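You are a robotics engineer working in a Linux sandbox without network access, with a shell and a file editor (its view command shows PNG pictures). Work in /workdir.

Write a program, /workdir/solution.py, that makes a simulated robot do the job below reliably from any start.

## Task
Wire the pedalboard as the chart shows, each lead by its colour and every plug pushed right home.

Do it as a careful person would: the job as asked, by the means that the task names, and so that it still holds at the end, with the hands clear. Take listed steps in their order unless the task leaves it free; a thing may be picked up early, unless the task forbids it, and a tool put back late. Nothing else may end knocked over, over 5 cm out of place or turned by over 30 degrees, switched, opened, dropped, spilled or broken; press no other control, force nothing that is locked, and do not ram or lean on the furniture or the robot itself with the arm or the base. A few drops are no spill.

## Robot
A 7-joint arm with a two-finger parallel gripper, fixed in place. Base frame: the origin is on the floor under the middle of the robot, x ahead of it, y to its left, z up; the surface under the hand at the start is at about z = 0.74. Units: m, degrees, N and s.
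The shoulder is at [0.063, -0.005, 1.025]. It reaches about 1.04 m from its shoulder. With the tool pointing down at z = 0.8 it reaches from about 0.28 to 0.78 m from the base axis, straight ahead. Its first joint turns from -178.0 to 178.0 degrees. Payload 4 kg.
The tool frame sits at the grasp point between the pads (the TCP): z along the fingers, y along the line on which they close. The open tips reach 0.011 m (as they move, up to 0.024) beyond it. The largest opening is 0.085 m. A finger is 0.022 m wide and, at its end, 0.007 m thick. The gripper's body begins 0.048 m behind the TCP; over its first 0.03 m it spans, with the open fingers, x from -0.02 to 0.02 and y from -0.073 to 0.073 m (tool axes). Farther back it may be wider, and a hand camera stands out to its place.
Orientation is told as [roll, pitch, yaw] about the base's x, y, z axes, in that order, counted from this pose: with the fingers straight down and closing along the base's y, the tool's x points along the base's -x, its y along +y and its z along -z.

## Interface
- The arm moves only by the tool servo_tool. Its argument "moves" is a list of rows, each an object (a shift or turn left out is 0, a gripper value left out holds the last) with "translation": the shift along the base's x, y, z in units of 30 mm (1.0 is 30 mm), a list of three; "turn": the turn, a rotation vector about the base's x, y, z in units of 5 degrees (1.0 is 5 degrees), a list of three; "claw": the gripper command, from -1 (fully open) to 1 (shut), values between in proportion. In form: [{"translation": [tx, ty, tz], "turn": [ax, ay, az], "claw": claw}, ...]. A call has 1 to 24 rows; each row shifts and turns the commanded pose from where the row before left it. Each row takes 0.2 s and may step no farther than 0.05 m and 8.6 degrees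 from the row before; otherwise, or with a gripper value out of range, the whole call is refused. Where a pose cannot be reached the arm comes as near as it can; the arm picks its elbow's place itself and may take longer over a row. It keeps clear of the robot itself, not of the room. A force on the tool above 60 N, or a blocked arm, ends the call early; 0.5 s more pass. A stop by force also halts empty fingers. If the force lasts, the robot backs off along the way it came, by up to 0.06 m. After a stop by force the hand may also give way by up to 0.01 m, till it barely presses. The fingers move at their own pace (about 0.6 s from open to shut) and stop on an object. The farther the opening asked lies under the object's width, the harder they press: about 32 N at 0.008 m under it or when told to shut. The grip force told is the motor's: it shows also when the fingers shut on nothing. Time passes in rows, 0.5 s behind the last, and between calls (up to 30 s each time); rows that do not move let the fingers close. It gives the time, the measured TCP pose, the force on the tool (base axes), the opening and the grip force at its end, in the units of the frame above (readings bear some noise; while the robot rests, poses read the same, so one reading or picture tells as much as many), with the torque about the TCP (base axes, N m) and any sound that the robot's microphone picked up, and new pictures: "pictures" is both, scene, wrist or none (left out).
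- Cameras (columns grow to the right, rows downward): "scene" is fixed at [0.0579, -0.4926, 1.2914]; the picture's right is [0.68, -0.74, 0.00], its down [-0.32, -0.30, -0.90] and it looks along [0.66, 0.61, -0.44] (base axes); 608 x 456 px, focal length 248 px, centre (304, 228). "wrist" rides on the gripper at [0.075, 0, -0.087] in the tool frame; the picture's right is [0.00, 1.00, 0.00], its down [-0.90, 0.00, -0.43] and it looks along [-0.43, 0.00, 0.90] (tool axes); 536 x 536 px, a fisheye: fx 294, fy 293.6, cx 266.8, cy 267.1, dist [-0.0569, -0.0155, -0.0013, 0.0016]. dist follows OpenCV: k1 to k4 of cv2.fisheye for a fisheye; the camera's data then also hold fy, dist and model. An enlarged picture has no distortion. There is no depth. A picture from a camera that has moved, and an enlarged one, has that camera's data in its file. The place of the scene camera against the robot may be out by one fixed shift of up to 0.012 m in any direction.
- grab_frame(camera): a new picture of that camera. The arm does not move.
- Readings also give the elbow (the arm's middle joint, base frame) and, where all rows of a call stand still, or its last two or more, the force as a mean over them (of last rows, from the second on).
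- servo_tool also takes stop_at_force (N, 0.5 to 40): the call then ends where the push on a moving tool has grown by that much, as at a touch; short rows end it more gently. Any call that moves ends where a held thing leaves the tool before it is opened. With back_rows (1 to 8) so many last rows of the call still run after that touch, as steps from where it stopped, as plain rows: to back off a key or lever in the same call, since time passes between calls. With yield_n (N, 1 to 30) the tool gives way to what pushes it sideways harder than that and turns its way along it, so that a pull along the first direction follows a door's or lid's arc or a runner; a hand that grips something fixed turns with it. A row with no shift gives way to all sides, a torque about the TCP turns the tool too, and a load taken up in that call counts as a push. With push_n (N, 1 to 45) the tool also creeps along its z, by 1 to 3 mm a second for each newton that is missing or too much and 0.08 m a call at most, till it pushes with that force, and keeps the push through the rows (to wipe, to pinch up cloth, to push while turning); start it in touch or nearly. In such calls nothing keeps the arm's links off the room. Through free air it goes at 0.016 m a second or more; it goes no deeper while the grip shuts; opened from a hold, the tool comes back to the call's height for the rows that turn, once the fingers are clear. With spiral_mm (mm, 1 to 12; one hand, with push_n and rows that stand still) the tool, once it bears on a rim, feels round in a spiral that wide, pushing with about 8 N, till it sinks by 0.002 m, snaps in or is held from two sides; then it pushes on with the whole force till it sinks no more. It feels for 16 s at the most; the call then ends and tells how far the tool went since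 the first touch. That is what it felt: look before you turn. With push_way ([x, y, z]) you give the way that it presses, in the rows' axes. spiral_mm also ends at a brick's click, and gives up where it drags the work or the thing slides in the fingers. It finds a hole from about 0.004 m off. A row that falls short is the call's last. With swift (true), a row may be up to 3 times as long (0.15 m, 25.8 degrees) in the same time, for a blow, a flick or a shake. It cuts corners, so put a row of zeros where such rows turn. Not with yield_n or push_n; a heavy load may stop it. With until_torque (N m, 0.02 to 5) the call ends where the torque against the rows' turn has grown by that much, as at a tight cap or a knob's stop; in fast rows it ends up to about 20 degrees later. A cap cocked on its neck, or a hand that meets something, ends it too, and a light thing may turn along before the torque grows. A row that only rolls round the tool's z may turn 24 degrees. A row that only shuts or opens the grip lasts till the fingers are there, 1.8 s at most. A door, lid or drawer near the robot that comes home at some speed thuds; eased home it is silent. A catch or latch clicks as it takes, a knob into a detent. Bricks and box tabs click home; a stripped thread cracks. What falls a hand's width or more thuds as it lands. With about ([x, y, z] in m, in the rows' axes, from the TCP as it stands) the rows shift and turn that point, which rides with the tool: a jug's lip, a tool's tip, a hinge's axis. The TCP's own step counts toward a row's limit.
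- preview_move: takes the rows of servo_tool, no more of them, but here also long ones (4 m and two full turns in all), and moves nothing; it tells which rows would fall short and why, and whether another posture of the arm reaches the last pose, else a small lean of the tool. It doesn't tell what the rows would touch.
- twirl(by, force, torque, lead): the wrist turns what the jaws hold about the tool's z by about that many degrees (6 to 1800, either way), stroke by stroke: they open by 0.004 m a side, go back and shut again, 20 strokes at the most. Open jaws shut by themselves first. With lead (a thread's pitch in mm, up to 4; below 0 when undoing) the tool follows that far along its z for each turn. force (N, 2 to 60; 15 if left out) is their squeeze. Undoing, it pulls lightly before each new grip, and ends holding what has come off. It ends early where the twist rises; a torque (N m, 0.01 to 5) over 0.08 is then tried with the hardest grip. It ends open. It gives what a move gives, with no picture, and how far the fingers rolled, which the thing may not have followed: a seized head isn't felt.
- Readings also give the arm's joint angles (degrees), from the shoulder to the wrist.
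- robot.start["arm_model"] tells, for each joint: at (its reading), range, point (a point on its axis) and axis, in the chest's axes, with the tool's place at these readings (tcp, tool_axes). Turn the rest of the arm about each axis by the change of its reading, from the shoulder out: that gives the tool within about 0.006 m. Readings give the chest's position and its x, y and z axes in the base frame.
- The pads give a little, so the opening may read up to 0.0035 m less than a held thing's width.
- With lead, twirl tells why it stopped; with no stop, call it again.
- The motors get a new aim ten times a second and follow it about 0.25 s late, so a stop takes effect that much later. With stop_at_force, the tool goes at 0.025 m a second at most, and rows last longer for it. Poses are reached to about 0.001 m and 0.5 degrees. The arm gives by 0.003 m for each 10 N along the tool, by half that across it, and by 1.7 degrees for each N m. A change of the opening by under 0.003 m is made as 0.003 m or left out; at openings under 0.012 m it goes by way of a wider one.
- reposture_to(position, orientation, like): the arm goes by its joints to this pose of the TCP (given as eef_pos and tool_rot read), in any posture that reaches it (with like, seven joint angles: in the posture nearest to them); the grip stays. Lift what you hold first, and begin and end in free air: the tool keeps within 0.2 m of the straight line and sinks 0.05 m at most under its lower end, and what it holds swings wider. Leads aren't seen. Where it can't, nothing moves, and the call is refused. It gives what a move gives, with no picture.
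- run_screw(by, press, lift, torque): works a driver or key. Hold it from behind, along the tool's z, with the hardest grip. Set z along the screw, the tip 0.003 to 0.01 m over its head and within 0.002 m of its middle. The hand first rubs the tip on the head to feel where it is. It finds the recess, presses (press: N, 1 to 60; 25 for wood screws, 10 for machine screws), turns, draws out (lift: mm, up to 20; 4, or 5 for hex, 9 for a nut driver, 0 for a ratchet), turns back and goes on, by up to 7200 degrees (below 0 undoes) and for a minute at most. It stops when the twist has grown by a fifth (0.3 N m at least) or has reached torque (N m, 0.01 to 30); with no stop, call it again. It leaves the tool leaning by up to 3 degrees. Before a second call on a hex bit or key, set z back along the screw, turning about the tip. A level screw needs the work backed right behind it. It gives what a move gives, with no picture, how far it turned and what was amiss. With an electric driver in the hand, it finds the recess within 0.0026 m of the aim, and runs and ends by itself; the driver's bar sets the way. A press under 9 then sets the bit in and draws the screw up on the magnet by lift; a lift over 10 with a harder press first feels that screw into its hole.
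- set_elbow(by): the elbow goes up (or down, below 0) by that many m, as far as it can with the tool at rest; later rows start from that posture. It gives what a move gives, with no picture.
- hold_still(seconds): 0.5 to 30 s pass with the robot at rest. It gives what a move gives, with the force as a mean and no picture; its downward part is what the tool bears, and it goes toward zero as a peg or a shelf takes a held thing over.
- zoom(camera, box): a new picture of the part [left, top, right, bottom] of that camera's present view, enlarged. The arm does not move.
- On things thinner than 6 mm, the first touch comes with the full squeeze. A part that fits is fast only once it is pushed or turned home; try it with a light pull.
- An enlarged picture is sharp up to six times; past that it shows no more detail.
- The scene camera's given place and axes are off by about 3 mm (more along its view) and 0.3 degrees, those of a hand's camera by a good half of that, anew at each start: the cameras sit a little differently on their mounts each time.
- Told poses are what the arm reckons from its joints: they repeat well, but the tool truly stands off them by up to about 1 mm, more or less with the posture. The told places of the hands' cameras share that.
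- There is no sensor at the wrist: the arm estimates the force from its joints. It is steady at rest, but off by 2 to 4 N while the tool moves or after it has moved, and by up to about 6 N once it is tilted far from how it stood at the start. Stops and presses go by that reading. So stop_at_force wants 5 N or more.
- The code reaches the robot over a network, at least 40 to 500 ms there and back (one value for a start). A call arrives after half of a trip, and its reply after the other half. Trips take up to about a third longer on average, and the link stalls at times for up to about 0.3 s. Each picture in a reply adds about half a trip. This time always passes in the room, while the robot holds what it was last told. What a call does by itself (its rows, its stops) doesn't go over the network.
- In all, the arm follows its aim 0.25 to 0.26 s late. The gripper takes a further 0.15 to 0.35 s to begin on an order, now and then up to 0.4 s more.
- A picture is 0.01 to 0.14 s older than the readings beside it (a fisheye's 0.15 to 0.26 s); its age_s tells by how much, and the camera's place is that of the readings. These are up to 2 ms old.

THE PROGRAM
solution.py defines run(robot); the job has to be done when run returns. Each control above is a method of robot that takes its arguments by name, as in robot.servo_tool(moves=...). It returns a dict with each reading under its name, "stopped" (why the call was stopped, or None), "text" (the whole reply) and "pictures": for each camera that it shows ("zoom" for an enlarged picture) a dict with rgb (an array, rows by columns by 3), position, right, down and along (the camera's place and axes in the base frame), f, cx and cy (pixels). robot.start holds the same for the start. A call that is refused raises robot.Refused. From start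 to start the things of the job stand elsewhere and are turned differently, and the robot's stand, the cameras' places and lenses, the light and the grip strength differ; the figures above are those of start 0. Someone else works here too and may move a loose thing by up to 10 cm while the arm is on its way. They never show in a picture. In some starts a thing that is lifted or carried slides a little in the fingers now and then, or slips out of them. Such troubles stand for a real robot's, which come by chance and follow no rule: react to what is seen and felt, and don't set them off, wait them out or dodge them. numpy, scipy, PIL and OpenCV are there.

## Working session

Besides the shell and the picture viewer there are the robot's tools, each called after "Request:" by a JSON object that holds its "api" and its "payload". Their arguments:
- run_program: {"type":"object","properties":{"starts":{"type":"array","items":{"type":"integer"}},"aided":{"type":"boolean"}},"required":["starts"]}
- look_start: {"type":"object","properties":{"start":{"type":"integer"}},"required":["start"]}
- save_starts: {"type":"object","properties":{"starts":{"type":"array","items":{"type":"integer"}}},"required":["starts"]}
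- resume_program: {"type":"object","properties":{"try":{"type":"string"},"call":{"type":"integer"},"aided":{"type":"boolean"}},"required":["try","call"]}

Start 0 reads:
time: 0.0
eef_pos: [0.4234, 0.2706, 1.0653]
tool_rot: [0.0, 0.0, 0.0]
force: [0.0, 0.0, 0.0]
ft_torque: [0.0, 0.0, 0.0]
grip_width: 0.0852
grasp_force: 0.1
joint angles: [30.1, 20.2, -9.5, 78.4, 3.3, 81.7, 140.5]
elbow: [0.1879, 0.0678, 1.4201]
chest position: [-0.0001, 0.0001, 1.0247]
chest axes: [[1.0, 0.0, 0.0], [0.0, 1.0, 0.0], [0.0, 0.0, 1.0]]
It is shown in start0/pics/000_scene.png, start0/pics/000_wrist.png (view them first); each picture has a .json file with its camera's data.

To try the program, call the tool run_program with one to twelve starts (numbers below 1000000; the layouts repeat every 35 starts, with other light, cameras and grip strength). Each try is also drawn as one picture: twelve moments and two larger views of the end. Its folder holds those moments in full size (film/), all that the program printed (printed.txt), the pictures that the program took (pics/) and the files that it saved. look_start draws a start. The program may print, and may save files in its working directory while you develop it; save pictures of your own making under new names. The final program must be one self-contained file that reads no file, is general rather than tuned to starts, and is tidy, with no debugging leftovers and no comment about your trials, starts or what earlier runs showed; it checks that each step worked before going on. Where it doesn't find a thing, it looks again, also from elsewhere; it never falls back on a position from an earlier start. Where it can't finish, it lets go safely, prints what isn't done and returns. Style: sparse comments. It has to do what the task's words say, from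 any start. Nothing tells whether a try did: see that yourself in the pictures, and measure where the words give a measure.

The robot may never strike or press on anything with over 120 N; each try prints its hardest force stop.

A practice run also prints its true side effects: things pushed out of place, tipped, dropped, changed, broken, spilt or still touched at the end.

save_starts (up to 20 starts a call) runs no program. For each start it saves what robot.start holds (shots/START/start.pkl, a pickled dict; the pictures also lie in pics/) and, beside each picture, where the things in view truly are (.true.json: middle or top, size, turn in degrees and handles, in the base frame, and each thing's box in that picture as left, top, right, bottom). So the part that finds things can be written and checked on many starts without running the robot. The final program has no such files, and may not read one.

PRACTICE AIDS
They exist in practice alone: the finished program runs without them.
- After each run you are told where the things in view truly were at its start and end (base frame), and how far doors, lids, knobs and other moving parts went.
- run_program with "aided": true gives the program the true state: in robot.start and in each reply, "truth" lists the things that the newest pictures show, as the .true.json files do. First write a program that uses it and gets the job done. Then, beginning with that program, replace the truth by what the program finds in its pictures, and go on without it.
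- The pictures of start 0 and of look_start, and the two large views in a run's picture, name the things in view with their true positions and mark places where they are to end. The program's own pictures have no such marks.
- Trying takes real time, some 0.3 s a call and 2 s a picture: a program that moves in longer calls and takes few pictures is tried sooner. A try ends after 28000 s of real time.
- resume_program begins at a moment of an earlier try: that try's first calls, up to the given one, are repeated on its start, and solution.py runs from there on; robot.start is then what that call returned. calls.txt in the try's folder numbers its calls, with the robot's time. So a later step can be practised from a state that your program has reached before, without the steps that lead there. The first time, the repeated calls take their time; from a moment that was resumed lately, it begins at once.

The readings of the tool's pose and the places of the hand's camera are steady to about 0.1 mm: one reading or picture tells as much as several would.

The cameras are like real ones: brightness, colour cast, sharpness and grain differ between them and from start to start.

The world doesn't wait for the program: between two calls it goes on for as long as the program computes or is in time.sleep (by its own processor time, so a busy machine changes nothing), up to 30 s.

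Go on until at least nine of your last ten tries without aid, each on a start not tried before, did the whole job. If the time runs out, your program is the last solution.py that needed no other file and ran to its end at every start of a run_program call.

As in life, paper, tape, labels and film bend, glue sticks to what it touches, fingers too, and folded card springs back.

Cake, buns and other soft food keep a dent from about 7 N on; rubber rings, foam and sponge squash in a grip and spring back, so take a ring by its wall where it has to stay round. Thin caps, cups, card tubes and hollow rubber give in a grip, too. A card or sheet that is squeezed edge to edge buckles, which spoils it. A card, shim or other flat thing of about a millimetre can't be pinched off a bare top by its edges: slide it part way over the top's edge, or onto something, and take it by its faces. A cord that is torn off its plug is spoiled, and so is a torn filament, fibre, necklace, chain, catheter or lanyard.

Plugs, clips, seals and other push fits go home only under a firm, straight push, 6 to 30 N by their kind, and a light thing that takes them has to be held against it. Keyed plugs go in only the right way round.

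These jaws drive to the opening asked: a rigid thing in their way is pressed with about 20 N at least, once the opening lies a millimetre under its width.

```bash
cd /workdir; ls -laR . | head -50; cat start0/pics/*.json; nproc; free -g; python3 -c "import cv2, numpy, scipy; print(cv2.__version__, numpy.__version__, scipy.__version__)"; pip list 2>/dev/null
```

```text
.:
total 16
drwxr-xr-x  4 agent agent 4096 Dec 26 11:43 .
drwxr-xr-x 22 root  root  4096 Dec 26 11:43 ..
drwxr-xr-x  2 agent agent 4096 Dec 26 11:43 pics
drwxr-xr-x  3 agent agent 4096 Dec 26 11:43 start0

./pics:
total 8
drwxr-xr-x 2 agent agent 4096 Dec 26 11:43 .
drwxr-xr-x 4 agent agent 4096 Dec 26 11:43 ..

./start0:
total 12
drwxr-xr-x 3 agent agent 4096 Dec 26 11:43 .
drwxr-xr-x 4 agent agent 4096 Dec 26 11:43 ..
drwxr-xr-x 2 agent agent 4096 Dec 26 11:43 pics

./start0/pics:
total 784
drwxr-xr-x 2 agent agent   4096 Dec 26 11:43 .
drwxr-xr-x 3 agent agent   4096 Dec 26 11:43 ..
-rw-r--r-- 1 agent agent    199 Jan  1  1970 000_scene.json
-rw-r--r-- 1 agent agent 376475 Jan  1  1970 000_scene.png
-rw-r--r-- 1 agent agent    273 Jan  1  1970 000_wrist.json
-rw-r--r-- 1 agent agent 407894 Jan  1  1970 000_wrist.png
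{"position": [0.0579, -0.4926, 1.2914], "right": [0.6775, -0.7355, 0.0], "down": [-0.3212, -0.2959, -0.8996], "along": [0.6616, 0.6095, -0.4367], "f": 247.5, "cx": 304.0, "cy": 228.0, "age_s": 0.055}{"position": [0.3478, 0.2695, 1.1532], "right": [0.0003, 1.0, 0.0005], "down": [0.9032, -0.0005, 0.4293], "along": [0.4293, 0.0004, -0.9032], "f": 294.0, "cx": 266.8, "cy": 267.1, "fy": 293.6, "dist": [-0.0569, -0.0155, -0.0013, 0.0016], "model": "fisheye", "age_s": 0.189}2
               total        used        free      shared  buff/cache   available
Mem:               3           0           3           0           0           3
Swap:              0           0           0
4.12.0 2.3.5 1.16.1
```

View /workdir/start0/pics/000_scene.png

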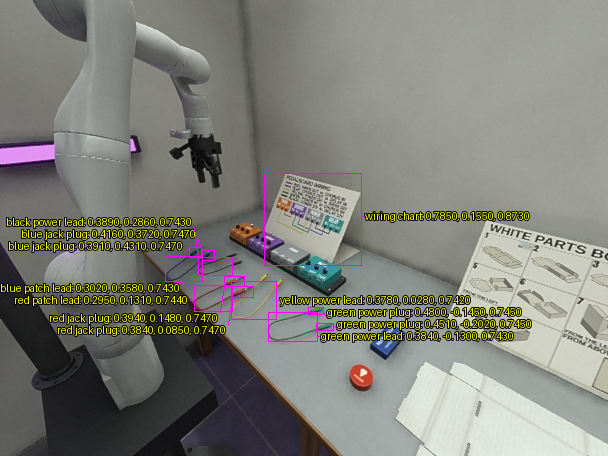

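View /workdir/start0/pics/000_wrist.png

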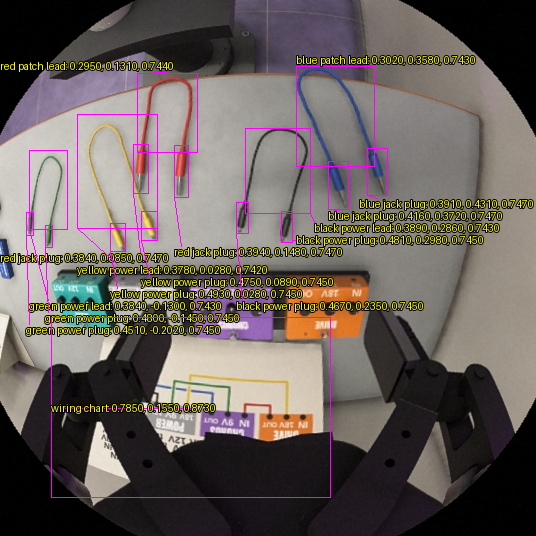

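Request:
{"api": "save_starts", "payload": {"starts": [0,1,2,3,4,5,6,7,8,9,10,11,12,13,14,15,16,17,18,19]}}

```text
shots/0: start.pkl, pics/000_scene.true.json, pics/000_wrist.true.json
shots/1: start.pkl, pics/000_scene.true.json, pics/000_wrist.true.json
shots/2: start.pkl, pics/000_scene.true.json, pics/000_wrist.true.json
shots/3: start.pkl, pics/000_scene.true.json, pics/000_wrist.true.json
shots/4: start.pkl, pics/000_scene.true.json, pics/000_wrist.true.json
shots/5: start.pkl, pics/000_scene.true.json, pics/000_wrist.true.json
shots/6: start.pkl, pics/000_scene.true.json, pics/000_wrist.true.json
shots/7: start.pkl, pics/000_scene.true.json, pics/000_wrist.true.json
shots/8: start.pkl, pics/000_scene.true.json, pics/000_wrist.true.json
shots/9: start.pkl, pics/000_scene.true.json, pics/000_wrist.true.json
shots/10: start.pkl, pics/000_scene.true.json, pics/000_wrist.true.json
shots/11: start.pkl, pics/000_scene.true.json, pics/000_wrist.true.json
shots/12: start.pkl, pics/000_scene.true.json, pics/000_wrist.true.json
shots/13: start.pkl, pics/000_scene.true.json, pics/000_wrist.true.json
shots/14: start.pkl, pics/000_scene.true.json, pics/000_wrist.true.json
shots/15: start.pkl, pics/000_scene.true.json, pics/000_wrist.true.json
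shots/16: start.pkl, pics/000_scene.true.json, pics/000_wrist.true.json
shots/17: start.pkl, pics/000_scene.true.json, pics/000_wrist.true.json
shots/18: start.pkl, pics/000_scene.true.json, pics/000_wrist.true.json
shots/19: start.pkl, pics/000_scene.true.json, pics/000_wrist.true.json
```

```bash
cd /workdir; ls -R shots | head -30; cat shots/0/pics/*.true.json
```

```text
shots:
0
1
10
11
12
13
14
15
16
17
18
19
2
3
4
5
6
7
8
9

shots/0:
pics
start.pkl

shots/0/pics:
000_scene.json
000_scene.png
000_scene.true.json
{"time_s": 0.0, "things": [{"name": "red patch lead", "centre": [0.295, 0.131, 0.744], "corners": [[0.254, 0.109, 0.742], [0.349, 0.09, 0.747], [0.359, 0.154, 0.747], [0.266, 0.161, 0.742]], "top_z": 0.747, "box": [194, 285, 232, 311]}, {"name": "red jack plug", "centre": [0.394, 0.148, 0.747], "size": [0.014, 0.014, 0.074], "yaw": -99.0, "tilt": 90, "foot_top_z": [0.74, 0.754], "box": [224, 276, 244, 286]}, {"name": "red jack plug", "centre": [0.384, 0.085, 0.747], "size": [0.014, 0.014, 0.074], "yaw": -99.0, "tilt": 90, "foot_top_z": [0.74, 0.754], "box": [232, 286, 253, 297]}, {"name": "blue patch lead", "centre": [0.302, 0.358, 0.743], "corners": [[0.244, 0.352, 0.742], [0.259, 0.315, 0.743], [0.383, 0.358, 0.747], [0.358, 0.417, 0.747]], "top_z": 0.747, "box": [165, 256, 202, 281]}, {"name": "blue jack plug", "centre": [0.391, 0.431, 0.747], "size": [0.014, 0.014, 0.074], "yaw": -67.0, "tilt": 90, "foot_top_z": [0.74, 0.754], "box": [189, 247, 201, 257]}, {"name": "blue jack plug", "centre": [0.416, 0.372, 0.747], "size": [0.014, 0.014, 0.074], "yaw": -67.0, "tilt": 90, "foot_top_z": [0.74, 0.754], "box": [202, 250, 214, 260]}, {"name": "yellow power lead", "centre": [0.378, 0.028, 0.742], "corners": [[0.308, 0.031, 0.742], [0.323, -0.009, 0.742], [0.471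, 0.022, 0.745], [0.453, 0.083, 0.745]], "top_z": 0.745, "box": [231, 281, 276, 319]}, {"name": "yellow power plug", "centre": [0.475, 0.089, 0.745], "size": [0.011, 0.011, 0.048], "yaw": -74.0, "tilt": 90, "foot_top_z": [0.74, 0.751]}, {"name": "yellow power plug", "centre": [0.493, 0.028, 0.745], "size": [0.011, 0.011, 0.048], "yaw": -74.0, "tilt": 90, "foot_top_z": [0.74, 0.751]}, {"name": "green power lead", "centre": [0.384, -0.13, 0.743], "corners": [[0.332, -0.127, 0.742], [0.43, -0.191, 0.745], [0.46, -0.135, 0.745], [0.354, -0.086, 0.742]], "top_z": 0.745, "box": [268, 312, 317, 341]}, {"name": "green power plug", "centre": [0.48, -0.145, 0.745], "size": [0.011, 0.011, 0.048], "yaw": -118.0, "tilt": 90, "foot_top_z": [0.74, 0.751], "box": [308, 307, 323, 314]}, {"name": "green power plug", "centre": [0.451, -0.202, 0.745], "size": [0.011, 0.011, 0.048], "yaw": -118.0, "tilt": 90, "foot_top_z": [0.74, 0.751], "box": [316, 323, 333, 330]}, {"name": "black power lead", "centre": [0.389, 0.286, 0.743], "corners": [[0.342, 0.275, 0.742], [0.445, 0.24, 0.745], [0.459, 0.303, 0.745], [0.354, 0.32, 0.742]], "top_z": 0.745, "box": [198, 257, 232, 275]}, {"name": "black power plug", "centre": [0.481, 0.298, 0.745], "size": [0.011, 0.011, 0.048], "yaw": -103.0, "tilt": 90, "foot_top_z": [0.74, 0.751]}, {"name": "black power plug", "centre": [0.467, 0.235, 0.745], "size": [0.011, 0.011, 0.048], "yaw": -103.0, "tilt": 90, "foot_top_z": [0.74, 0.751]}, {"name": "wiring chart", "centre": [0.785, 0.155, 0.873], "size": [0.42, 0.193, 0.265], "yaw": -94.0, "tilt": 0, "foot_top_z": [0.74, 1.005], "box": [264, 173, 361, 265]}]}{"time_s": 0.0, "things": [{"name": "red patch lead", "centre": [0.295, 0.131, 0.744], "corners": [[0.254, 0.109, 0.742], [0.349, 0.09, 0.747], [0.359, 0.154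, 0.747], [0.266, 0.161, 0.742]], "top_z": 0.747, "box": [137, 73, 197, 152]}, {"name": "red jack plug", "centre": [0.394, 0.148, 0.747], "size": [0.014, 0.014, 0.074], "yaw": -99.0, "tilt": 90, "foot_top_z": [0.74, 0.754], "box": [174, 145, 188, 197]}, {"name": "red jack plug", "centre": [0.384, 0.085, 0.747], "size": [0.014, 0.014, 0.074], "yaw": -99.0, "tilt": 90, "foot_top_z": [0.74, 0.754], "box": [133, 144, 148, 193]}, {"name": "blue patch lead", "centre": [0.302, 0.358, 0.743], "corners": [[0.244, 0.352, 0.742], [0.259, 0.315, 0.743], [0.383, 0.358, 0.747], [0.358, 0.417, 0.747]], "top_z": 0.747, "box": [296, 66, 374, 166]}, {"name": "blue jack plug", "centre": [0.391, 0.431, 0.747], "size": [0.014, 0.014, 0.074], "yaw": -67.0, "tilt": 90, "foot_top_z": [0.74, 0.754], "box": [367, 148, 387, 195]}, {"name": "blue jack plug", "centre": [0.416, 0.372, 0.747], "size": [0.014, 0.014, 0.074], "yaw": -67.0, "tilt": 90, "foot_top_z": [0.74, 0.754], "box": [328, 161, 348, 209]}, {"name": "yellow power lead", "centre": [0.378, 0.028, 0.742], "corners": [[0.308, 0.031, 0.742], [0.323, -0.009, 0.742], [0.471, 0.022, 0.745], [0.453, 0.083, 0.745]], "top_z": 0.745, "box": [77, 114, 157, 228]}, {"name": "yellow power plug", "centre": [0.475, 0.089, 0.745], "size": [0.011, 0.011, 0.048], "yaw": -74.0, "tilt": 90, "foot_top_z": [0.74, 0.751], "box": [141, 211, 157, 240]}, {"name": "yellow power plug", "centre": [0.493, 0.028, 0.745], "size": [0.011, 0.011, 0.048], "yaw": -74.0, "tilt": 90, "foot_top_z": [0.74, 0.751], "box": [110, 223, 125, 251]}, {"name": "green power lead", "centre": [0.384, -0.13, 0.743], "corners": [[0.332, -0.127, 0.742], [0.43, -0.191, 0.745], [0.46, -0.135, 0.745], [0.354, -0.086, 0.742]], "top_z": 0.745, "box": [29, 150, 67, 229]}, {"name": "green power plug",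 "centre": [0.48, -0.145, 0.745], "size": [0.011, 0.011, 0.048], "yaw": -118.0, "tilt": 90, "foot_top_z": [0.74, 0.751], "box": [45, 225, 52, 247]}, {"name": "green power plug", "centre": [0.451, -0.202, 0.745], "size": [0.011, 0.011, 0.048], "yaw": -118.0, "tilt": 90, "foot_top_z": [0.74, 0.751], "box": [26, 212, 33, 235]}, {"name": "black power lead", "centre": [0.389, 0.286, 0.743], "corners": [[0.342, 0.275, 0.742], [0.445, 0.24, 0.745], [0.459, 0.303, 0.745], [0.354, 0.32, 0.742]], "top_z": 0.745, "box": [245, 128, 310, 213]}, {"name": "black power plug", "centre": [0.481, 0.298, 0.745], "size": [0.011, 0.011, 0.048], "yaw": -103.0, "tilt": 90, "foot_top_z": [0.74, 0.751], "box": [281, 211, 292, 242]}, {"name": "black power plug", "centre": [0.467, 0.235, 0.745], "size": [0.011, 0.011, 0.048], "yaw": -103.0, "tilt": 90, "foot_top_z": [0.74, 0.751], "box": [236, 202, 248, 233]}, {"name": "wiring chart", "centre": [0.785, 0.155, 0.873], "size": [0.42, 0.193, 0.265], "yaw": -94.0, "tilt": 0, "foot_top_z": [0.74, 1.005], "box": [51, 317, 330, 497]}]}
```

Request:
{"api": "save_starts", "payload": {"starts": [20,21,22,23,24,25,26,27,28,29,30,31,32,33,34]}}

```text
shots/20: start.pkl, pics/000_scene.true.json, pics/000_wrist.true.json
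shots/21: start.pkl, pics/000_scene.true.json, pics/000_wrist.true.json
shots/22: start.pkl, pics/000_scene.true.json, pics/000_wrist.true.json
shots/23: start.pkl, pics/000_scene.true.json, pics/000_wrist.true.json
shots/24: start.pkl, pics/000_scene.true.json, pics/000_wrist.true.json
shots/25: start.pkl, pics/000_scene.true.json, pics/000_wrist.true.json
shots/26: start.pkl, pics/000_scene.true.json, pics/000_wrist.true.json
shots/27: start.pkl, pics/000_scene.true.json, pics/000_wrist.true.json
shots/28: start.pkl, pics/000_scene.true.json, pics/000_wrist.true.json
shots/29: start.pkl, pics/000_scene.true.json, pics/000_wrist.true.json
shots/30: start.pkl, pics/000_scene.true.json, pics/000_wrist.true.json
shots/31: start.pkl, pics/000_scene.true.json, pics/000_wrist.true.json
shots/32: start.pkl, pics/000_scene.true.json, pics/000_wrist.true.json
shots/33: start.pkl, pics/000_scene.true.json, pics/000_wrist.true.json
shots/34: start.pkl, pics/000_scene.true.json, pics/000_wrist.true.json
```

```bash
cd /workdir; python3 - <<'E'
import pickle, numpy as np
s=pickle.load(open('shots/0/start.pkl','rb'))
for k,v in s.items():
    if k=='pictures':
        for c,p in v.items():
            print(c,{a:(b.shape if hasattr(b,'shape') and b.ndim>1 else b) for a,b in p.items()})
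    else: print(k,repr(v))
from PIL import Image
for cam in ['scene','wrist']:
    ims=[Image.open(f'shots/{i}/pics/000_{cam}.png') for i in range(12)]
    w,h=ims[0].size
    M=Image.new('RGB',(w*3,h*4) if cam=='scene' else (w*4,h*3))
    n=3 if cam=='scene' else 4
    for i,im in enumerate(ims): M.paste(im,((i%n)*w,(i//n)*h))
    M.save(f'pics/m_{cam}.png')
E
```

```text
stopped None
text 'time: 0.0\neef_pos: [0.4234, 0.2706, 1.0653]\ntool_rot: [0.0, 0.0, 0.0]\nforce: [0.0, 0.0, 0.0]\nft_torque: [0.0, 0.0, 0.0]\ngrip_width: 0.0852\ngrasp_force: 0.1\njoint angles: [30.1, 20.2, -9.5, 78.4, 3.3, 81.7, 140.5]\nelbow: [0.1879, 0.0678, 1.4201]\nchest position: [-0.0001, 0.0001, 1.0247]\nchest axes: [[1.0, 0.0, 0.0], [0.0, 1.0, 0.0], [0.0, 0.0, 1.0]]'
time 0.0
eef_pos [0.4234, 0.2706, 1.0653]
tool_rot [0.0, 0.0, 0.0]
force [0.0, 0.0, 0.0]
ft_torque [0.0, 0.0, 0.0]
grip_width 0.0852
grasp_force 0.1
joint angles [30.1, 20.2, -9.5, 78.4, 3.3, 81.7, 140.5]
elbow [0.1879, 0.0678, 1.4201]
chest position [-0.0001, 0.0001, 1.0247]
chest axes [[1.0, 0.0, 0.0], [0.0, 1.0, 0.0], [0.0, 0.0, 1.0]]
scene {'position': array([ 0.0579, -0.4926,  1.2914]), 'right': array([ 0.6775, -0.7355,  0.    ]), 'down': array([-0.3212, -0.2959, -0.8996]), 'along': array([ 0.6616,  0.6095, -0.4367]), 'f': 247.5, 'cx': 304.0, 'cy': 228.0, 'age_s': 0.055, 'rgb': (456, 608, 3)}
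wrist {'position': array([0.3478, 0.2695, 1.1532]), 'right': array([3.e-04, 1.e+00, 5.e-04]), 'down': array([ 9.032e-01, -5.000e-04,  4.293e-01]), 'along': array([ 4.293e-01,  4.000e-04, -9.032e-01]), 'f': 294.0, 'cx': 266.8, 'cy': 267.1, 'fy': 293.6, 'dist': array([-0.0569, -0.0155, -0.0013,  0.0016]), 'model': 'fisheye', 'age_s': 0.189, 'rgb': (536, 536, 3)}
arm_model {'at': [30.08, 20.21, -9.46, 78.39, 3.28, 81.68, 140.55], 'range': [[-175.0, 175.0], [-126.0, 126.0], [-175.0, 175.0], [2.0, 145.0], [-175.0, 175.0], [-117.0, 117.0], [-175.0, 175.0]], 'point': [[0.06, 0.0, -0.1284], [0.0627, -0.0047, 0.0], [0.1288, 0.0263, 0.1974], [0.1876, 0.0676, 0.3952], [0.3429, 0.2036, 0.3654], [0.4237, 0.2703, 0.35], [0.4236, 0.2705, 0.1826]], 'axis': [[0.0, 0.0, 1.0], [-0.5013, 0.8653, 0.0], [-0.2989, -0.1732, -0.9385], [-0.6279, 0.7762, 0.0568], [-0.7641, -0.6287, 0.1449], [-0.6354, 0.7722, 0.0002], [0.0002, 0.0, 1.0]], 'slides': [False, False, False, False, False, False, False], 'tcp': [0.4235, 0.2705, 0.0405], 'tool_axes': [[-1.0, 0.0001, 0.0002], [0.0001, 1.0, 0.0], [-0.0002, 0.0, -1.0]]}
```

View /workdir/pics/m_scene.png

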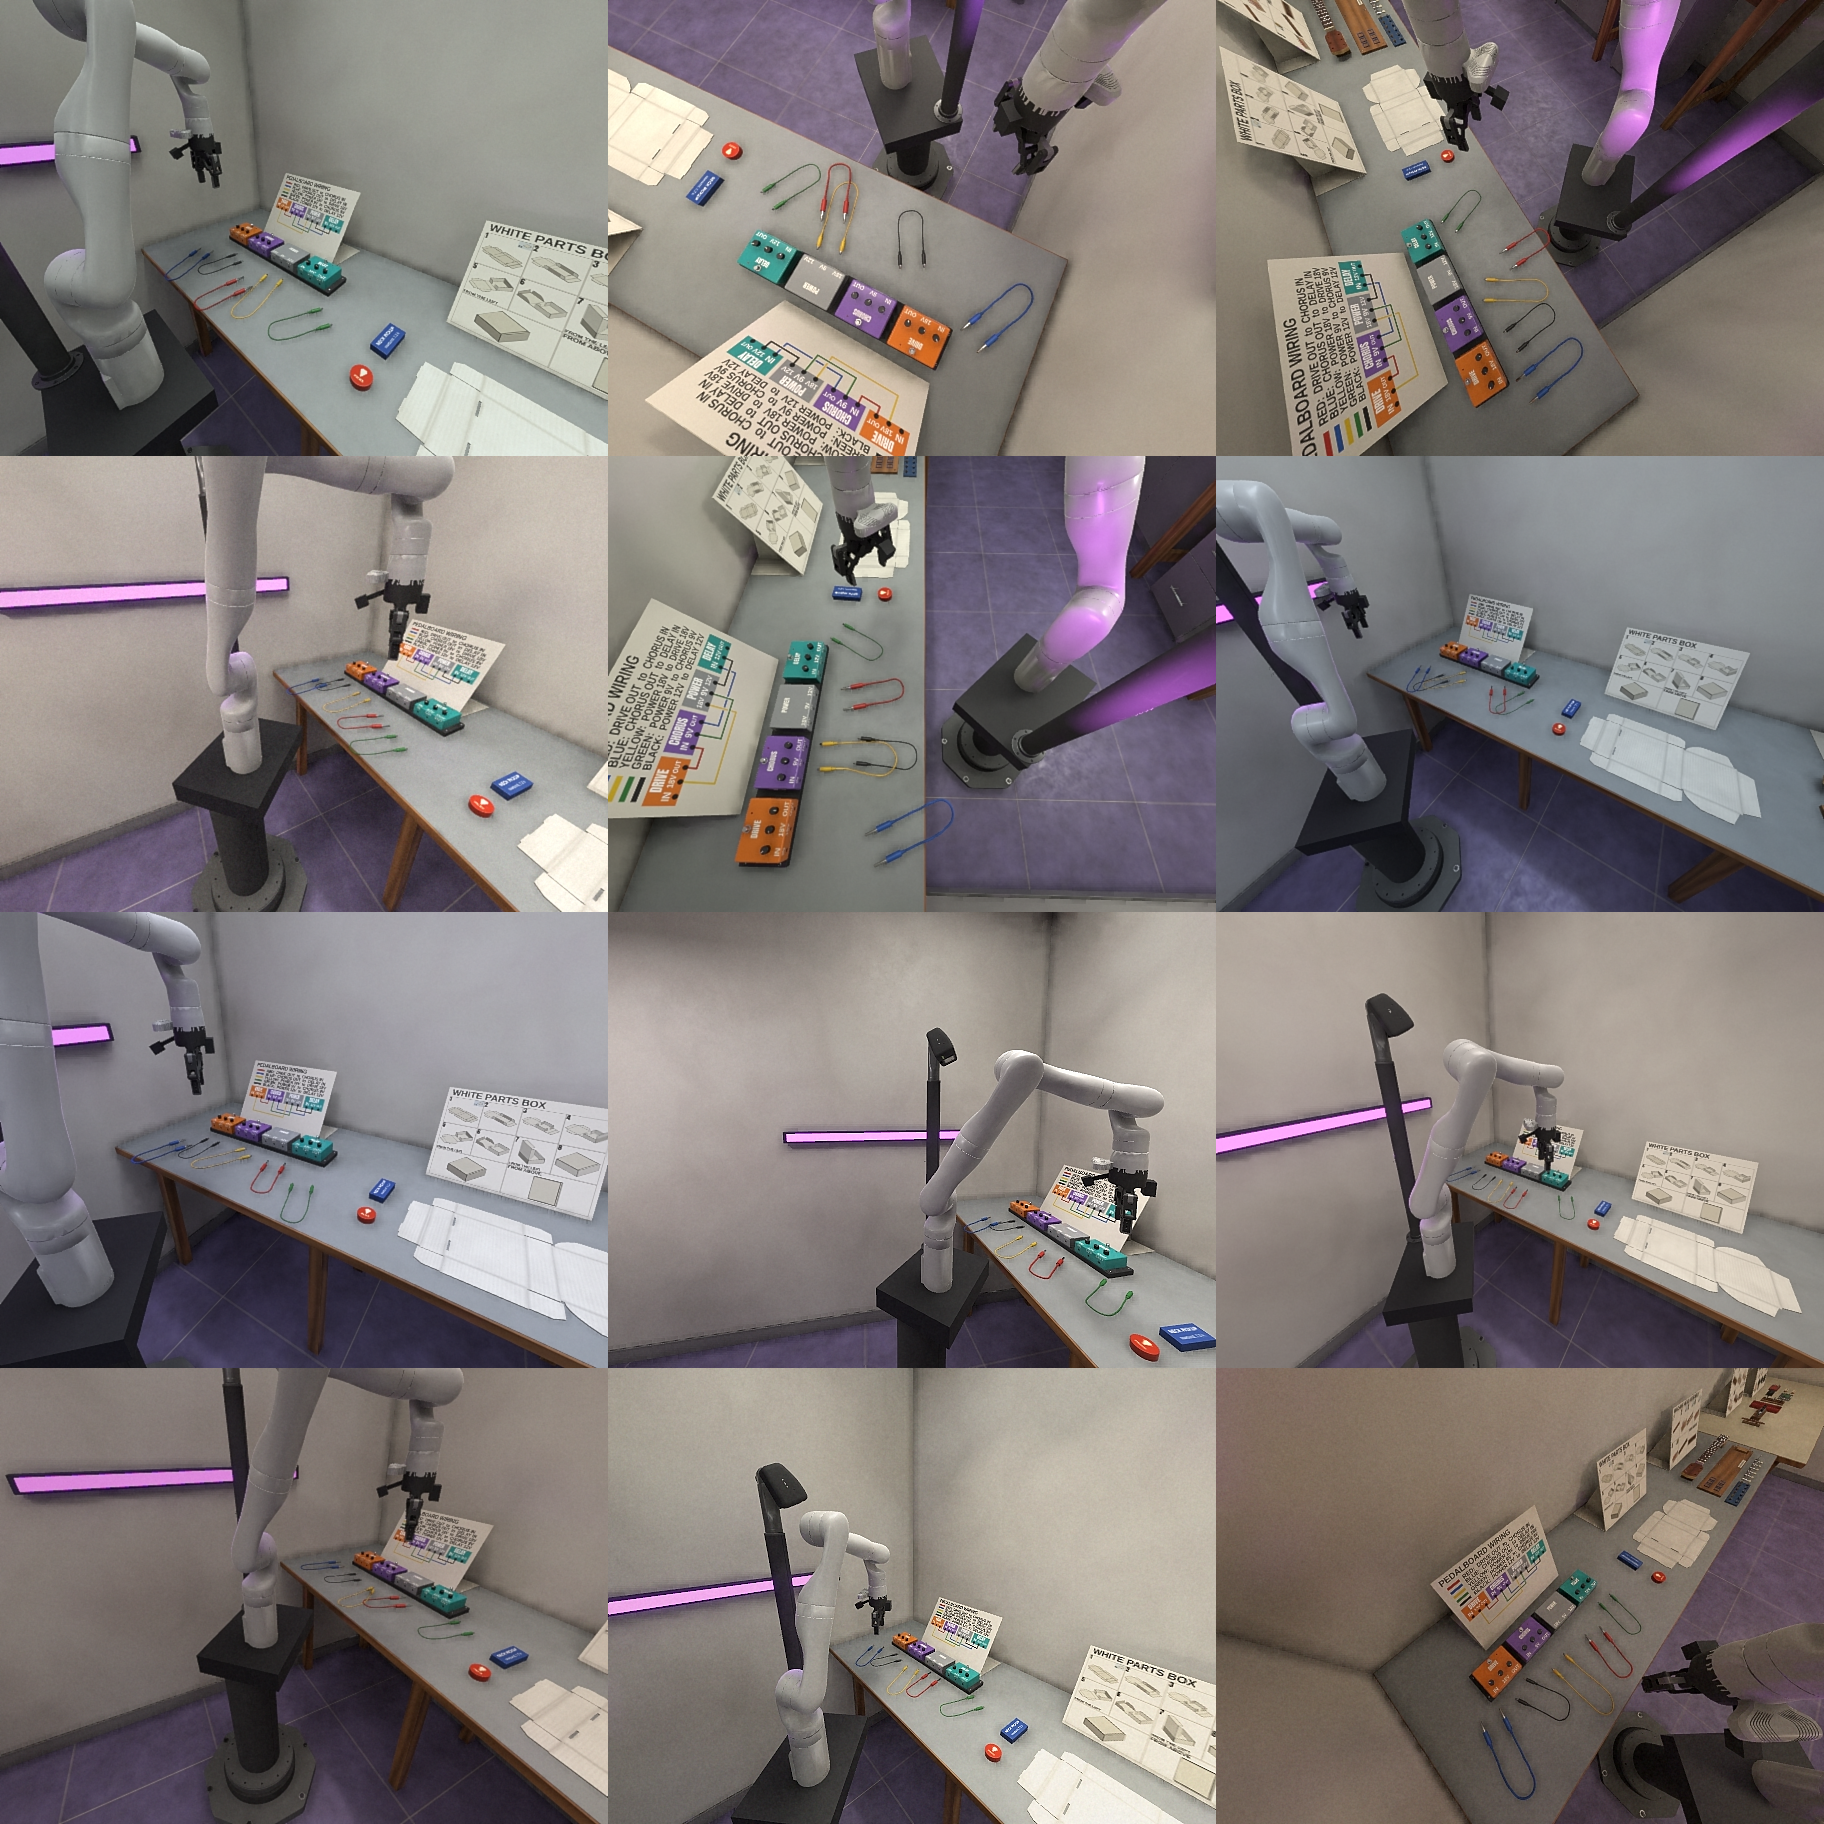

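View /workdir/pics/m_wrist.png

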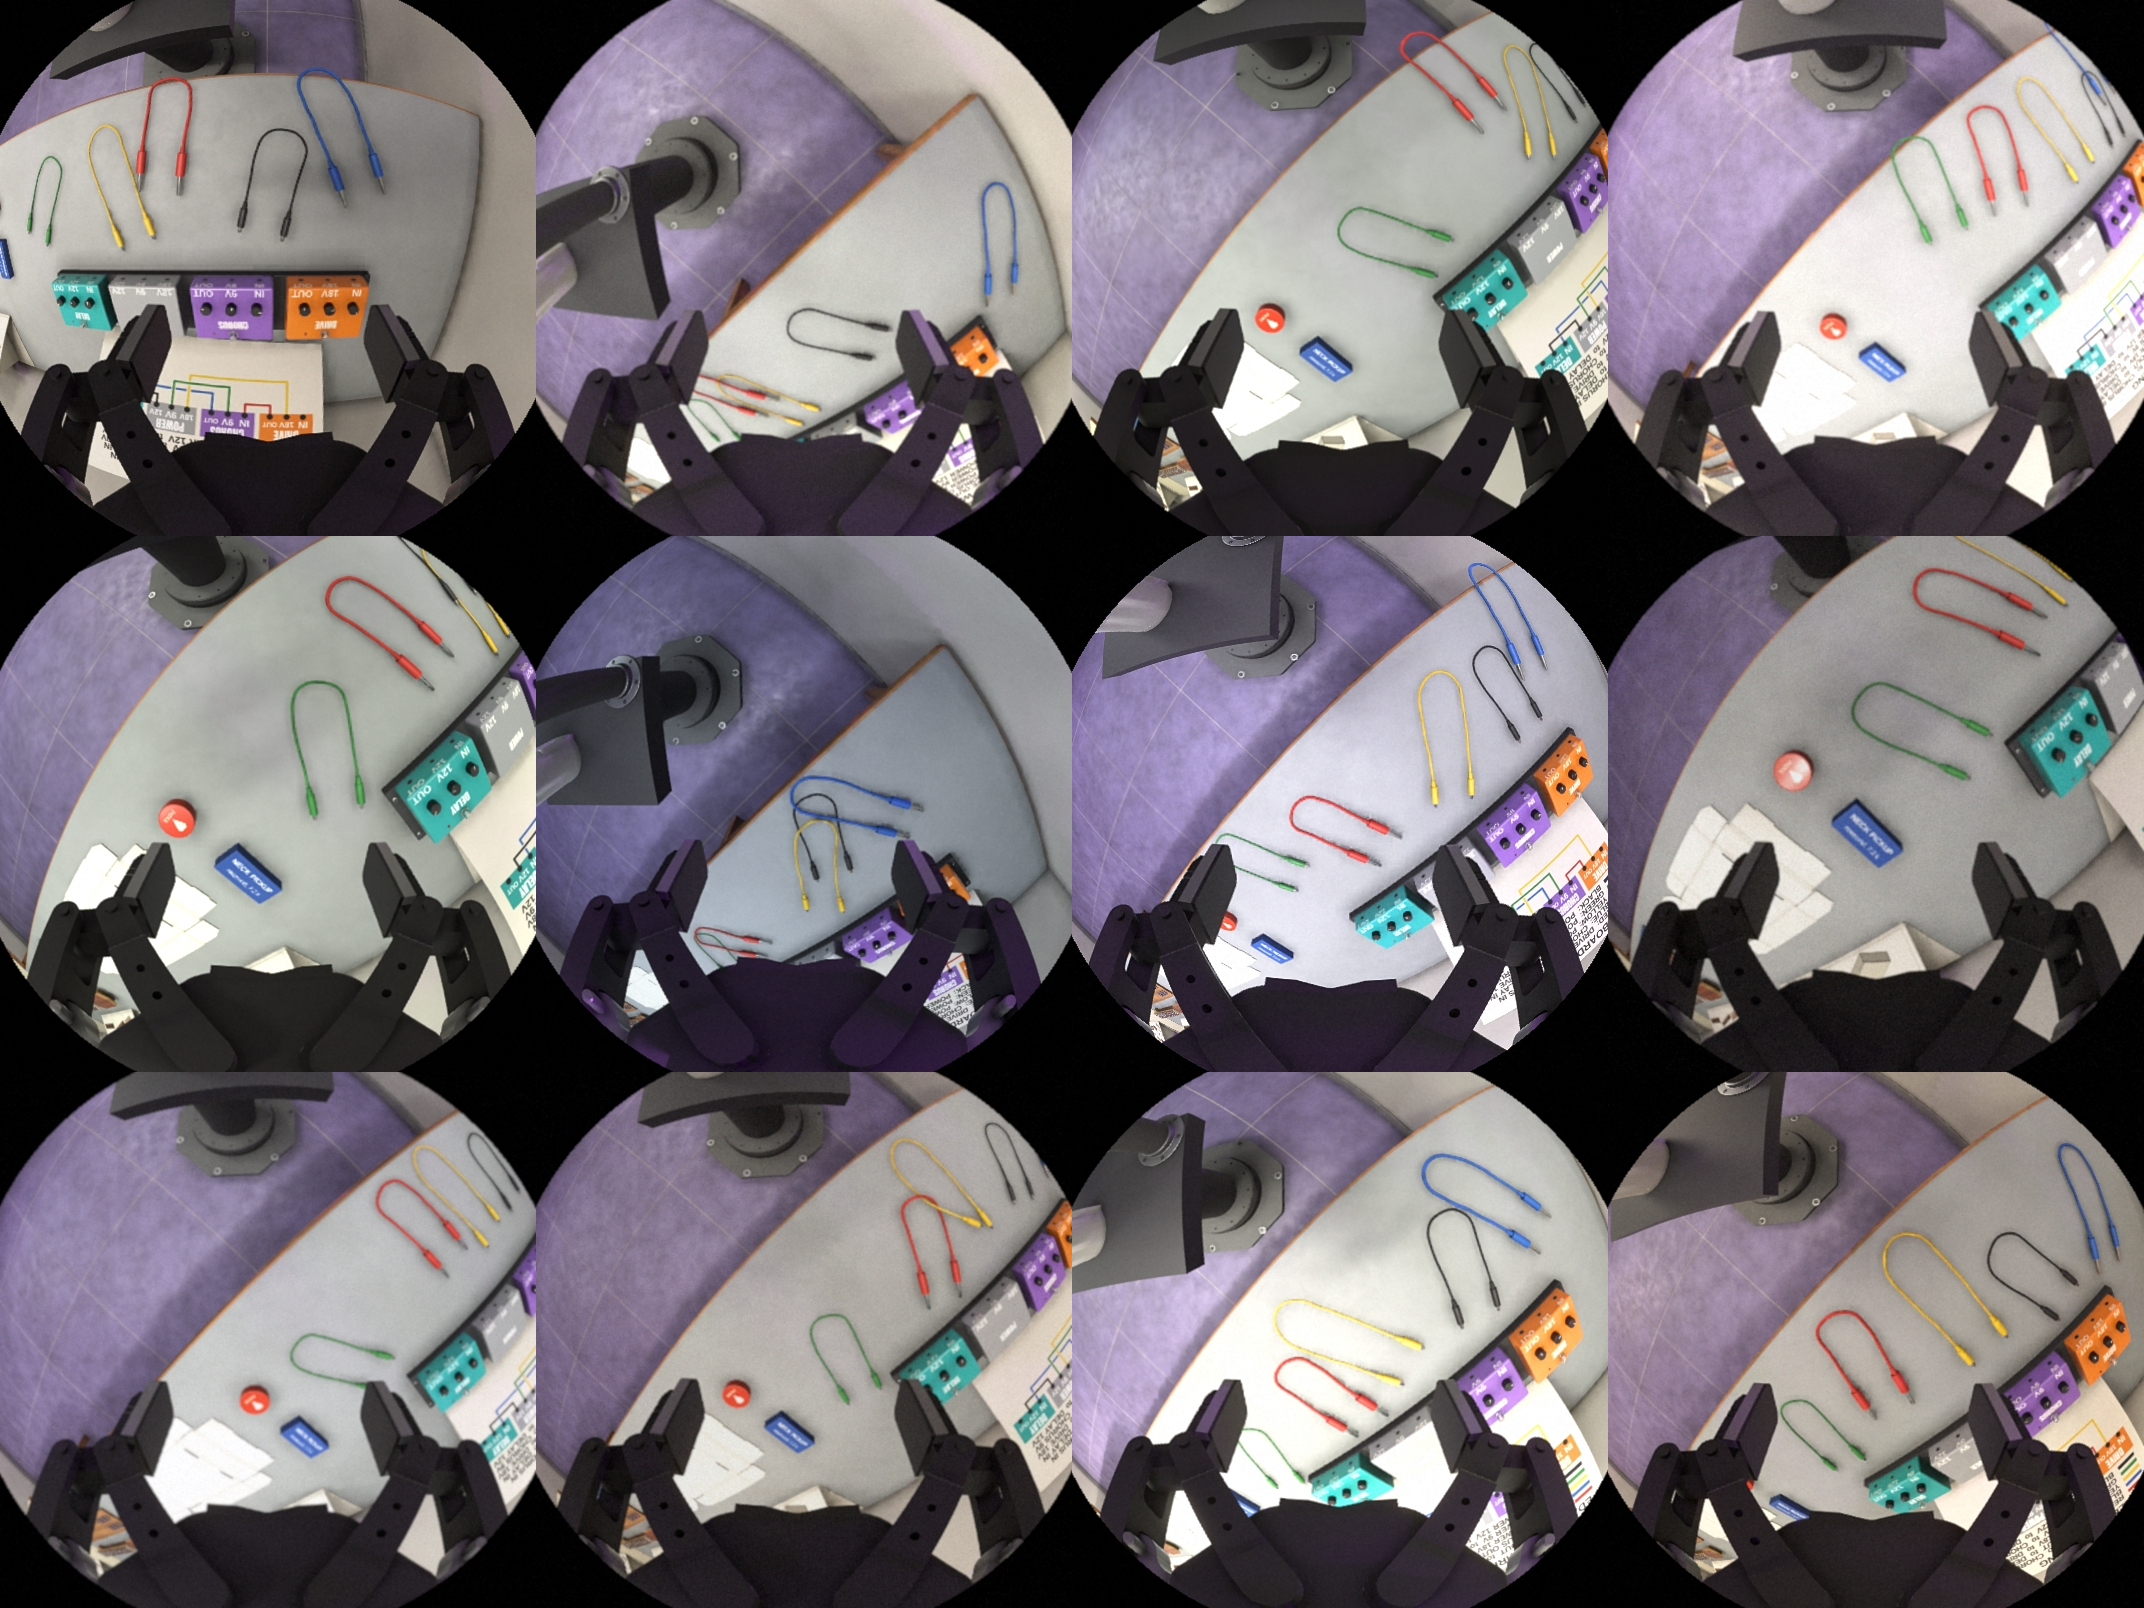

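```bash
cd /workdir; python3 - <<'E'
import pickle, json, numpy as np
names=set()
for i in range(35):
    s=pickle.load(open(f'shots/{i}/start.pkl','rb'))
    T={}
    for cam in ['scene','wrist']:
        for t in json.load(open(f'shots/{i}/pics/000_{cam}.true.json'))['things']:
            T[(t['name'],tuple(t['centre']))]=t; names.add(t['name'])
    ch=[t for t in T.values() if t['name']=='wiring chart']
    c=ch[0] if ch else None
    out=f"{i} eef{np.round(s['eef_pos'],2).tolist()} sh{np.round(s['arm_model']['point'][1][:2],2).tolist()} cz{s['chest position'][2]:.2f} "
    if c:
        a=np.radians(c['yaw']+90); R=np.array([[np.cos(a),np.sin(a)],[-np.sin(a),np.cos(a)]])
        out+=f"chart{c['centre']} {c['yaw']+90:.0f} base{np.round(R@-np.array(c['centre'][:2]),2).tolist()}"
    print(out)
print(names)
E
```

```text
0 eef[0.42, 0.27, 1.07] sh[0.06, -0.0] cz1.02 chart[0.785, 0.155, 0.873] -4 base[-0.77, -0.21]
1 eef[-0.03, 0.46, 1.01] sh[0.07, 0.0] cz1.02 
2 eef[0.42, 0.18, 1.06] sh[0.06, -0.01] cz1.02 
3 eef[0.42, 0.11, 1.09] sh[0.06, -0.0] cz1.02 
4 eef[0.49, 0.22, 0.99] sh[0.06, -0.01] cz1.02 
5 eef[0.04, 0.46, 1.05] sh[0.07, 0.0] cz1.02 
6 eef[0.3, 0.31, 1.06] sh[0.06, -0.0] cz1.02 
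7 eef[0.52, 0.17, 1.0] sh[0.06, -0.01] cz1.02 
8 eef[0.44, 0.12, 1.05] sh[0.06, -0.0] cz1.02 
9 eef[0.44, 0.14, 1.07] sh[0.06, -0.0] cz1.02 
10 eef[0.17, 0.43, 1.01] sh[0.07, -0.0] cz1.02 
11 eef[0.27, 0.35, 1.01] sh[0.06, -0.0] cz1.02 
12 eef[0.41, 0.25, 1.09] sh[0.06, -0.0] cz1.02 
13 eef[0.33, 0.32, 0.99] sh[0.06, -0.0] cz1.02 chart[0.499, 0.681, 0.873] 47 base[-0.84, -0.1]
14 eef[0.13, 0.44, 1.03] sh[0.07, -0.0] cz1.02 
15 eef[0.42, -0.24, 1.09] sh[0.06, -0.01] cz1.02 
16 eef[0.14, 0.44, 0.99] sh[0.07, -0.0] cz1.02 
17 eef[0.4, -0.22, 1.09] sh[0.06, -0.01] cz1.02 
18 eef[0.42, 0.18, 1.0] sh[0.06, -0.01] cz1.02 
19 eef[-0.09, 0.44, 1.0] sh[0.07, 0.0] cz1.02 
20 eef[0.43, 0.18, 1.0] sh[0.06, -0.01] cz1.02 chart[0.782, -0.031, 0.873] -2 base[-0.78, 0.0]
21 eef[0.17, 0.42, 1.0] sh[0.07, -0.0] cz1.02 
22 eef[0.42, 0.17, 0.99] sh[0.06, -0.01] cz1.03 
23 eef[0.1, 0.45, 1.07] sh[0.07, -0.0] cz1.02 
24 eef[0.14, 0.44, 0.99] sh[0.07, -0.0] cz1.02 
25 eef[0.37, 0.32, 1.0] sh[0.06, -0.0] cz1.02 chart[0.597, 0.667, 0.873] 46 base[-0.89, -0.03]
26 eef[0.21, 0.38, 1.06] sh[0.06, -0.0] cz1.02 
27 eef[0.36, 0.26, 1.04] sh[0.06, -0.0] cz1.02 
28 eef[-0.08, 0.45, 0.99] sh[0.07, 0.0] cz1.02 
29 eef[0.43, 0.18, 1.06] sh[0.06, -0.01] cz1.02 
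30 eef[0.37, 0.28, 1.07] sh[0.06, -0.0] cz1.02 
31 eef[0.43, 0.17, 0.98] sh[0.06, -0.01] cz1.02 chart[0.784, 0.14, 0.873] 1 base[-0.79, -0.13]
32 eef[0.44, 0.13, 1.02] sh[0.06, -0.01] cz1.02 
33 eef[0.47, 0.27, 1.02] sh[0.06, -0.0] cz1.02 chart[0.799, 0.124, 0.873] -1 base[-0.8, -0.14]
34 eef[0.02, 0.45, 1.01] sh[0.07, 0.0] cz1.02 
{'boxed pickup', 'blue patch lead', 'black power plug', 'red patch lead', 'white parts box inner wall', 'yellow power plug', 'white parts box wall top', 'green power plug', 'pick tin', 'black power lead', 'yellow power lead', 'red jack plug', 'blue jack plug', 'green power lead', 'wiring chart'}
```

```bash
mkdir -p /workdir/dev && cd /workdir && cat > dev/base.py <<'E'
import numpy as np, cv2, pickle, time
from scipy.spatial.transform import Rotation as Rot

R0 = np.diag([-1.0, 1.0, -1.0])

def tool_R(rpy):
    return Rot.from_euler('xyz', rpy, degrees=True).as_matrix() @ R0

def pose_R(yaw, pitch=0.0):
    return tool_R([0, pitch, yaw])

class Arm:
    def __init__(s, robot):
        s.robot = robot
        s.last = robot.start
        s.p = np.array(s.last['eef_pos'], float)
        s.R = tool_R(s.last['tool_rot'])
    def rows(s, p, R, step=0.045, turn=8.0):
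        d = np.asarray(p) - s.p
        w = Rot.from_matrix(R @ s.R.T).as_rotvec(degrees=True)
        n = int(max(1, np.ceil(np.linalg.norm(d) / step), np.ceil(np.linalg.norm(w) / turn)))
        return [{'translation': (d / n / 0.03).tolist(), 'turn': (w / n / 5).tolist()} for _ in range(n)]
    def go(s, p, R=None, claw=None, step=0.045, **kw):
        R = s.R if R is None else R
        rows = s.rows(p, R, step)
        if claw is not None:
            rows[0]['claw'] = claw
        while rows:
            part, rows = rows[:24], rows[24:]
            k = dict(kw)
            if rows: k.pop('pictures', None)
            s.last = s.robot.servo_tool(moves=part, **k)
        s.p = np.array(s.last['eef_pos'], float); s.R = tool_R(s.last['tool_rot'])
        return s.last
E
cat dev/base.py > solution.py; cat >> solution.py <<'E'

def run(robot):
    a = Arm(robot)
    r = robot.zoom(camera='scene', box=[260,165,370,250]); print(r['text'], {k:v for k,v in r['pictures']['zoom'].items() if k!='rgb'}, r['pictures']['zoom']['rgb'].shape)
    r = a.go([0.52,0.17,0.95], pose_R(0), pictures='wrist'); print(r['text'])
    r = a.go([0.52,0.17,0.95], pose_R(180-1e-3), pictures='both'); print(r['text'])
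    r = a.go([0.45,0.17,0.90], pose_R(180-1e-3), pictures='wrist'); print(r['text'])
    r = a.go([0.45,0.17,0.90], pose_R(90)); print(r['text'])
    r = a.go([0.45,0.17,0.90], pose_R(0)); print(r['text'])
    r = a.go([0.50,0.17,0.85], pose_R(0,-30), pictures='both'); print(r['text'])
    r = robot.zoom(camera='wrist', box=[168,100,368,300]); print(r['text'], {k:v for k,v in r['pictures']['zoom'].items() if k!='rgb'}, r['pictures']['zoom']['rgb'].shape)
E
```

```text
(no output)
```

Request:
{"api": "run_program", "payload": {"starts": [0], "aided": true}}

```text
start 0: the program ran to its end; ended at 15 s after 8 calls; force stops 0; side effects: none; picture: runs/003_start0/film.png
truly, at the start (base frame, m): red patch lead middle [0.295, 0.131, 0.744]; red jack plug middle [0.394, 0.148, 0.747], turned -99.0 degrees; red jack plug middle [0.384, 0.085, 0.747], turned -99.0 degrees; blue patch lead middle [0.302, 0.358, 0.743]; blue jack plug middle [0.391, 0.431, 0.747], turned -67.0 degrees; blue jack plug middle [0.416, 0.372, 0.747], turned -67.0 degrees; yellow power lead middle [0.378, 0.028, 0.742]; yellow power plug middle [0.475, 0.089, 0.745], turned -74.0 degrees; yellow power plug middle [0.493, 0.028, 0.745], turned -74.0 degrees; green power lead middle [0.384, -0.13, 0.743]; green power plug middle [0.48, -0.145, 0.745], turned -118.0 degrees; green power plug middle [0.451, -0.202, 0.745], turned -118.0 degrees; black power lead middle [0.389, 0.286, 0.743]; black power plug middle [0.481, 0.298, 0.745], turned -103.0 degrees; black power plug middle [0.467, 0.235, 0.745], turned -103.0 degrees; wiring chart middle [0.785, 0.155, 0.873], turned -94.0 degrees
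truly, at the end (base frame, m): red patch lead middle [0.295, 0.131, 0.744]; red jack plug middle [0.394, 0.148, 0.747], turned -99.0 degrees; red jack plug middle [0.384, 0.085, 0.747], turned -99.0 degrees; blue patch lead middle [0.302, 0.358, 0.743]; blue jack plug middle [0.391, 0.431, 0.747], turned -67.0 degrees; blue jack plug middle [0.416, 0.372, 0.747], turned -67.0 degrees; yellow power lead middle [0.378, 0.028, 0.742]; yellow power plug middle [0.475, 0.089, 0.745], turned -74.0 degrees; yellow power plug middle [0.493, 0.028, 0.745], turned -74.0 degrees; green power lead middle [0.384, -0.13, 0.743]; green power plug middle [0.48, -0.145, 0.745], turned -118.0 degrees; green power plug middle [0.451, -0.202, 0.745], turned -118.0 degrees; black power lead middle [0.389, 0.286, 0.743]; black power plug middle [0.481, 0.298, 0.745], turned -103.0 degrees; black power plug middle [0.467, 0.235, 0.745], turned -103.0 degrees; wiring chart middle [0.785, 0.155, 0.873], turned -94.0 degrees
t 6, 7 at its end (1 is at the shoulder); short by 0.001 m and 6.0 degrees)
joints allow a turn about the tool's z of: [360.0, 0.0]
chest position: [-0.0001, 0.0001, 1.0247]
chest axes: [[1.0, 0.0, 0.0], [0.0, 1.0, 0.0], [0.0, 0.0, 1.0]]
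time: 7.3
eef_pos: [0.5179, 0.1704, 0.9498]
tool_rot: [0.1, -0.2, 73.1]
force: [-0.7, -0.2, -0.1]
ft_torque: [-0.06, -0.24, 0.08]
grip_width: 0.0852
grasp_force: 0.0
joint angles: [-12.0, 79.3, -117.1, 84.7, 80.6, 117.4, 175.5]
elbow: [0.46, -0.1002, 1.1079]
out of reach, approached as far as the arm can: row 1 (row 1: joint 6, 7 at its end (1 is at the shoulder); short by 0.005 m and 7.0 degrees)
joints allow a turn about the tool's z of: [360.0, 0.0]
chest position: [-0.0001, 0.0001, 1.0247]
chest axes: [[1.0, 0.0, 0.0], [0.0, 1.0, 0.0], [0.0, 0.0, 1.0]]
time: 8.9
eef_pos: [0.4709, 0.171, 0.9153]
tool_rot: [-0.4, 0.0, 83.9]
force: [1.1, -0.8, -1.1]
ft_torque: [0.01, -0.03, 0.25]
grip_width: 0.0852
grasp_force: 0.1
joint angles: [-12.5, 84.0, -118.7, 97.2, 79.8, 117.4, 175.3]
elbow: [0.4649, -0.1052, 1.075]
out of reach, approached as far as the arm can: row 3 (row 3: joint 6, 7 at its end (1 is at the shoulder); short by 0.026 m and 6.0 degrees)
joints allow a turn about the tool's z of: [360.0, 0.0]
chest position: [-0.0001, 0.0001, 1.0247]
chest axes: [[1.0, 0.0, 0.0], [0.0, 1.0, 0.0], [0.0, 0.0, 1.0]]
time: 12.0
eef_pos: [0.4502, 0.1697, 0.9001]
tool_rot: [-0.4, -0.2, 0.0]
force: [0.1, 0.7, -0.7]
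ft_torque: [-0.11, 0.07, 0.28]
grip_width: 0.0852
grasp_force: 0.0
joint angles: [-19.8, 65.6, -95.3, 101.7, 65.3, 90.3, 97.0]
elbow: [0.4141, -0.141, 1.2041]
joints allow a turn about the tool's z of: [360.0, -80.0]
chest position: [-0.0001, 0.0001, 1.0247]
chest axes: [[1.0, 0.0, 0.0], [0.0, 1.0, 0.0], [0.0, 0.0, 1.0]]
time: 13.7
eef_pos: [0.4995, 0.17, 0.8497]
tool_rot: [0.3, -29.6, 0.3]
force: [1.5, -1.2, -0.1]
ft_torque: [0.11, 0.0, 0.45]
grip_width: 0.0852
grasp_force: 0.0
joint angles: [-17.6, 64.7, -84.9, 124.8, 100.6, 80.1, 70.1]
elbow: [0.4159, -0.125, 1.211]
joints allow a turn about the tool's z of: [250.0, -100.0]
chest position: [-0.0001, 0.0001, 1.0247]
chest axes: [[1.0, 0.0, 0.0], [0.0, 1.0, 0.0], [0.0, 0.0, 1.0]]
2.18 times; it has an f, cx and cy of its own {'position': array([0.3906, 0.1679, 0.8891]), 'right': array([-0.0084,  1.    ,  0.0056]), 'down': array([5.708e-01, 2.000e-04, 8.210e-01]), 'along': array([ 0.821 ,  0.0101, -0.5708]), 'f': 641.2, 'cx': 264.1, 'cy': 454.4, 'age_s': 0.185} (536, 536, 3)
```

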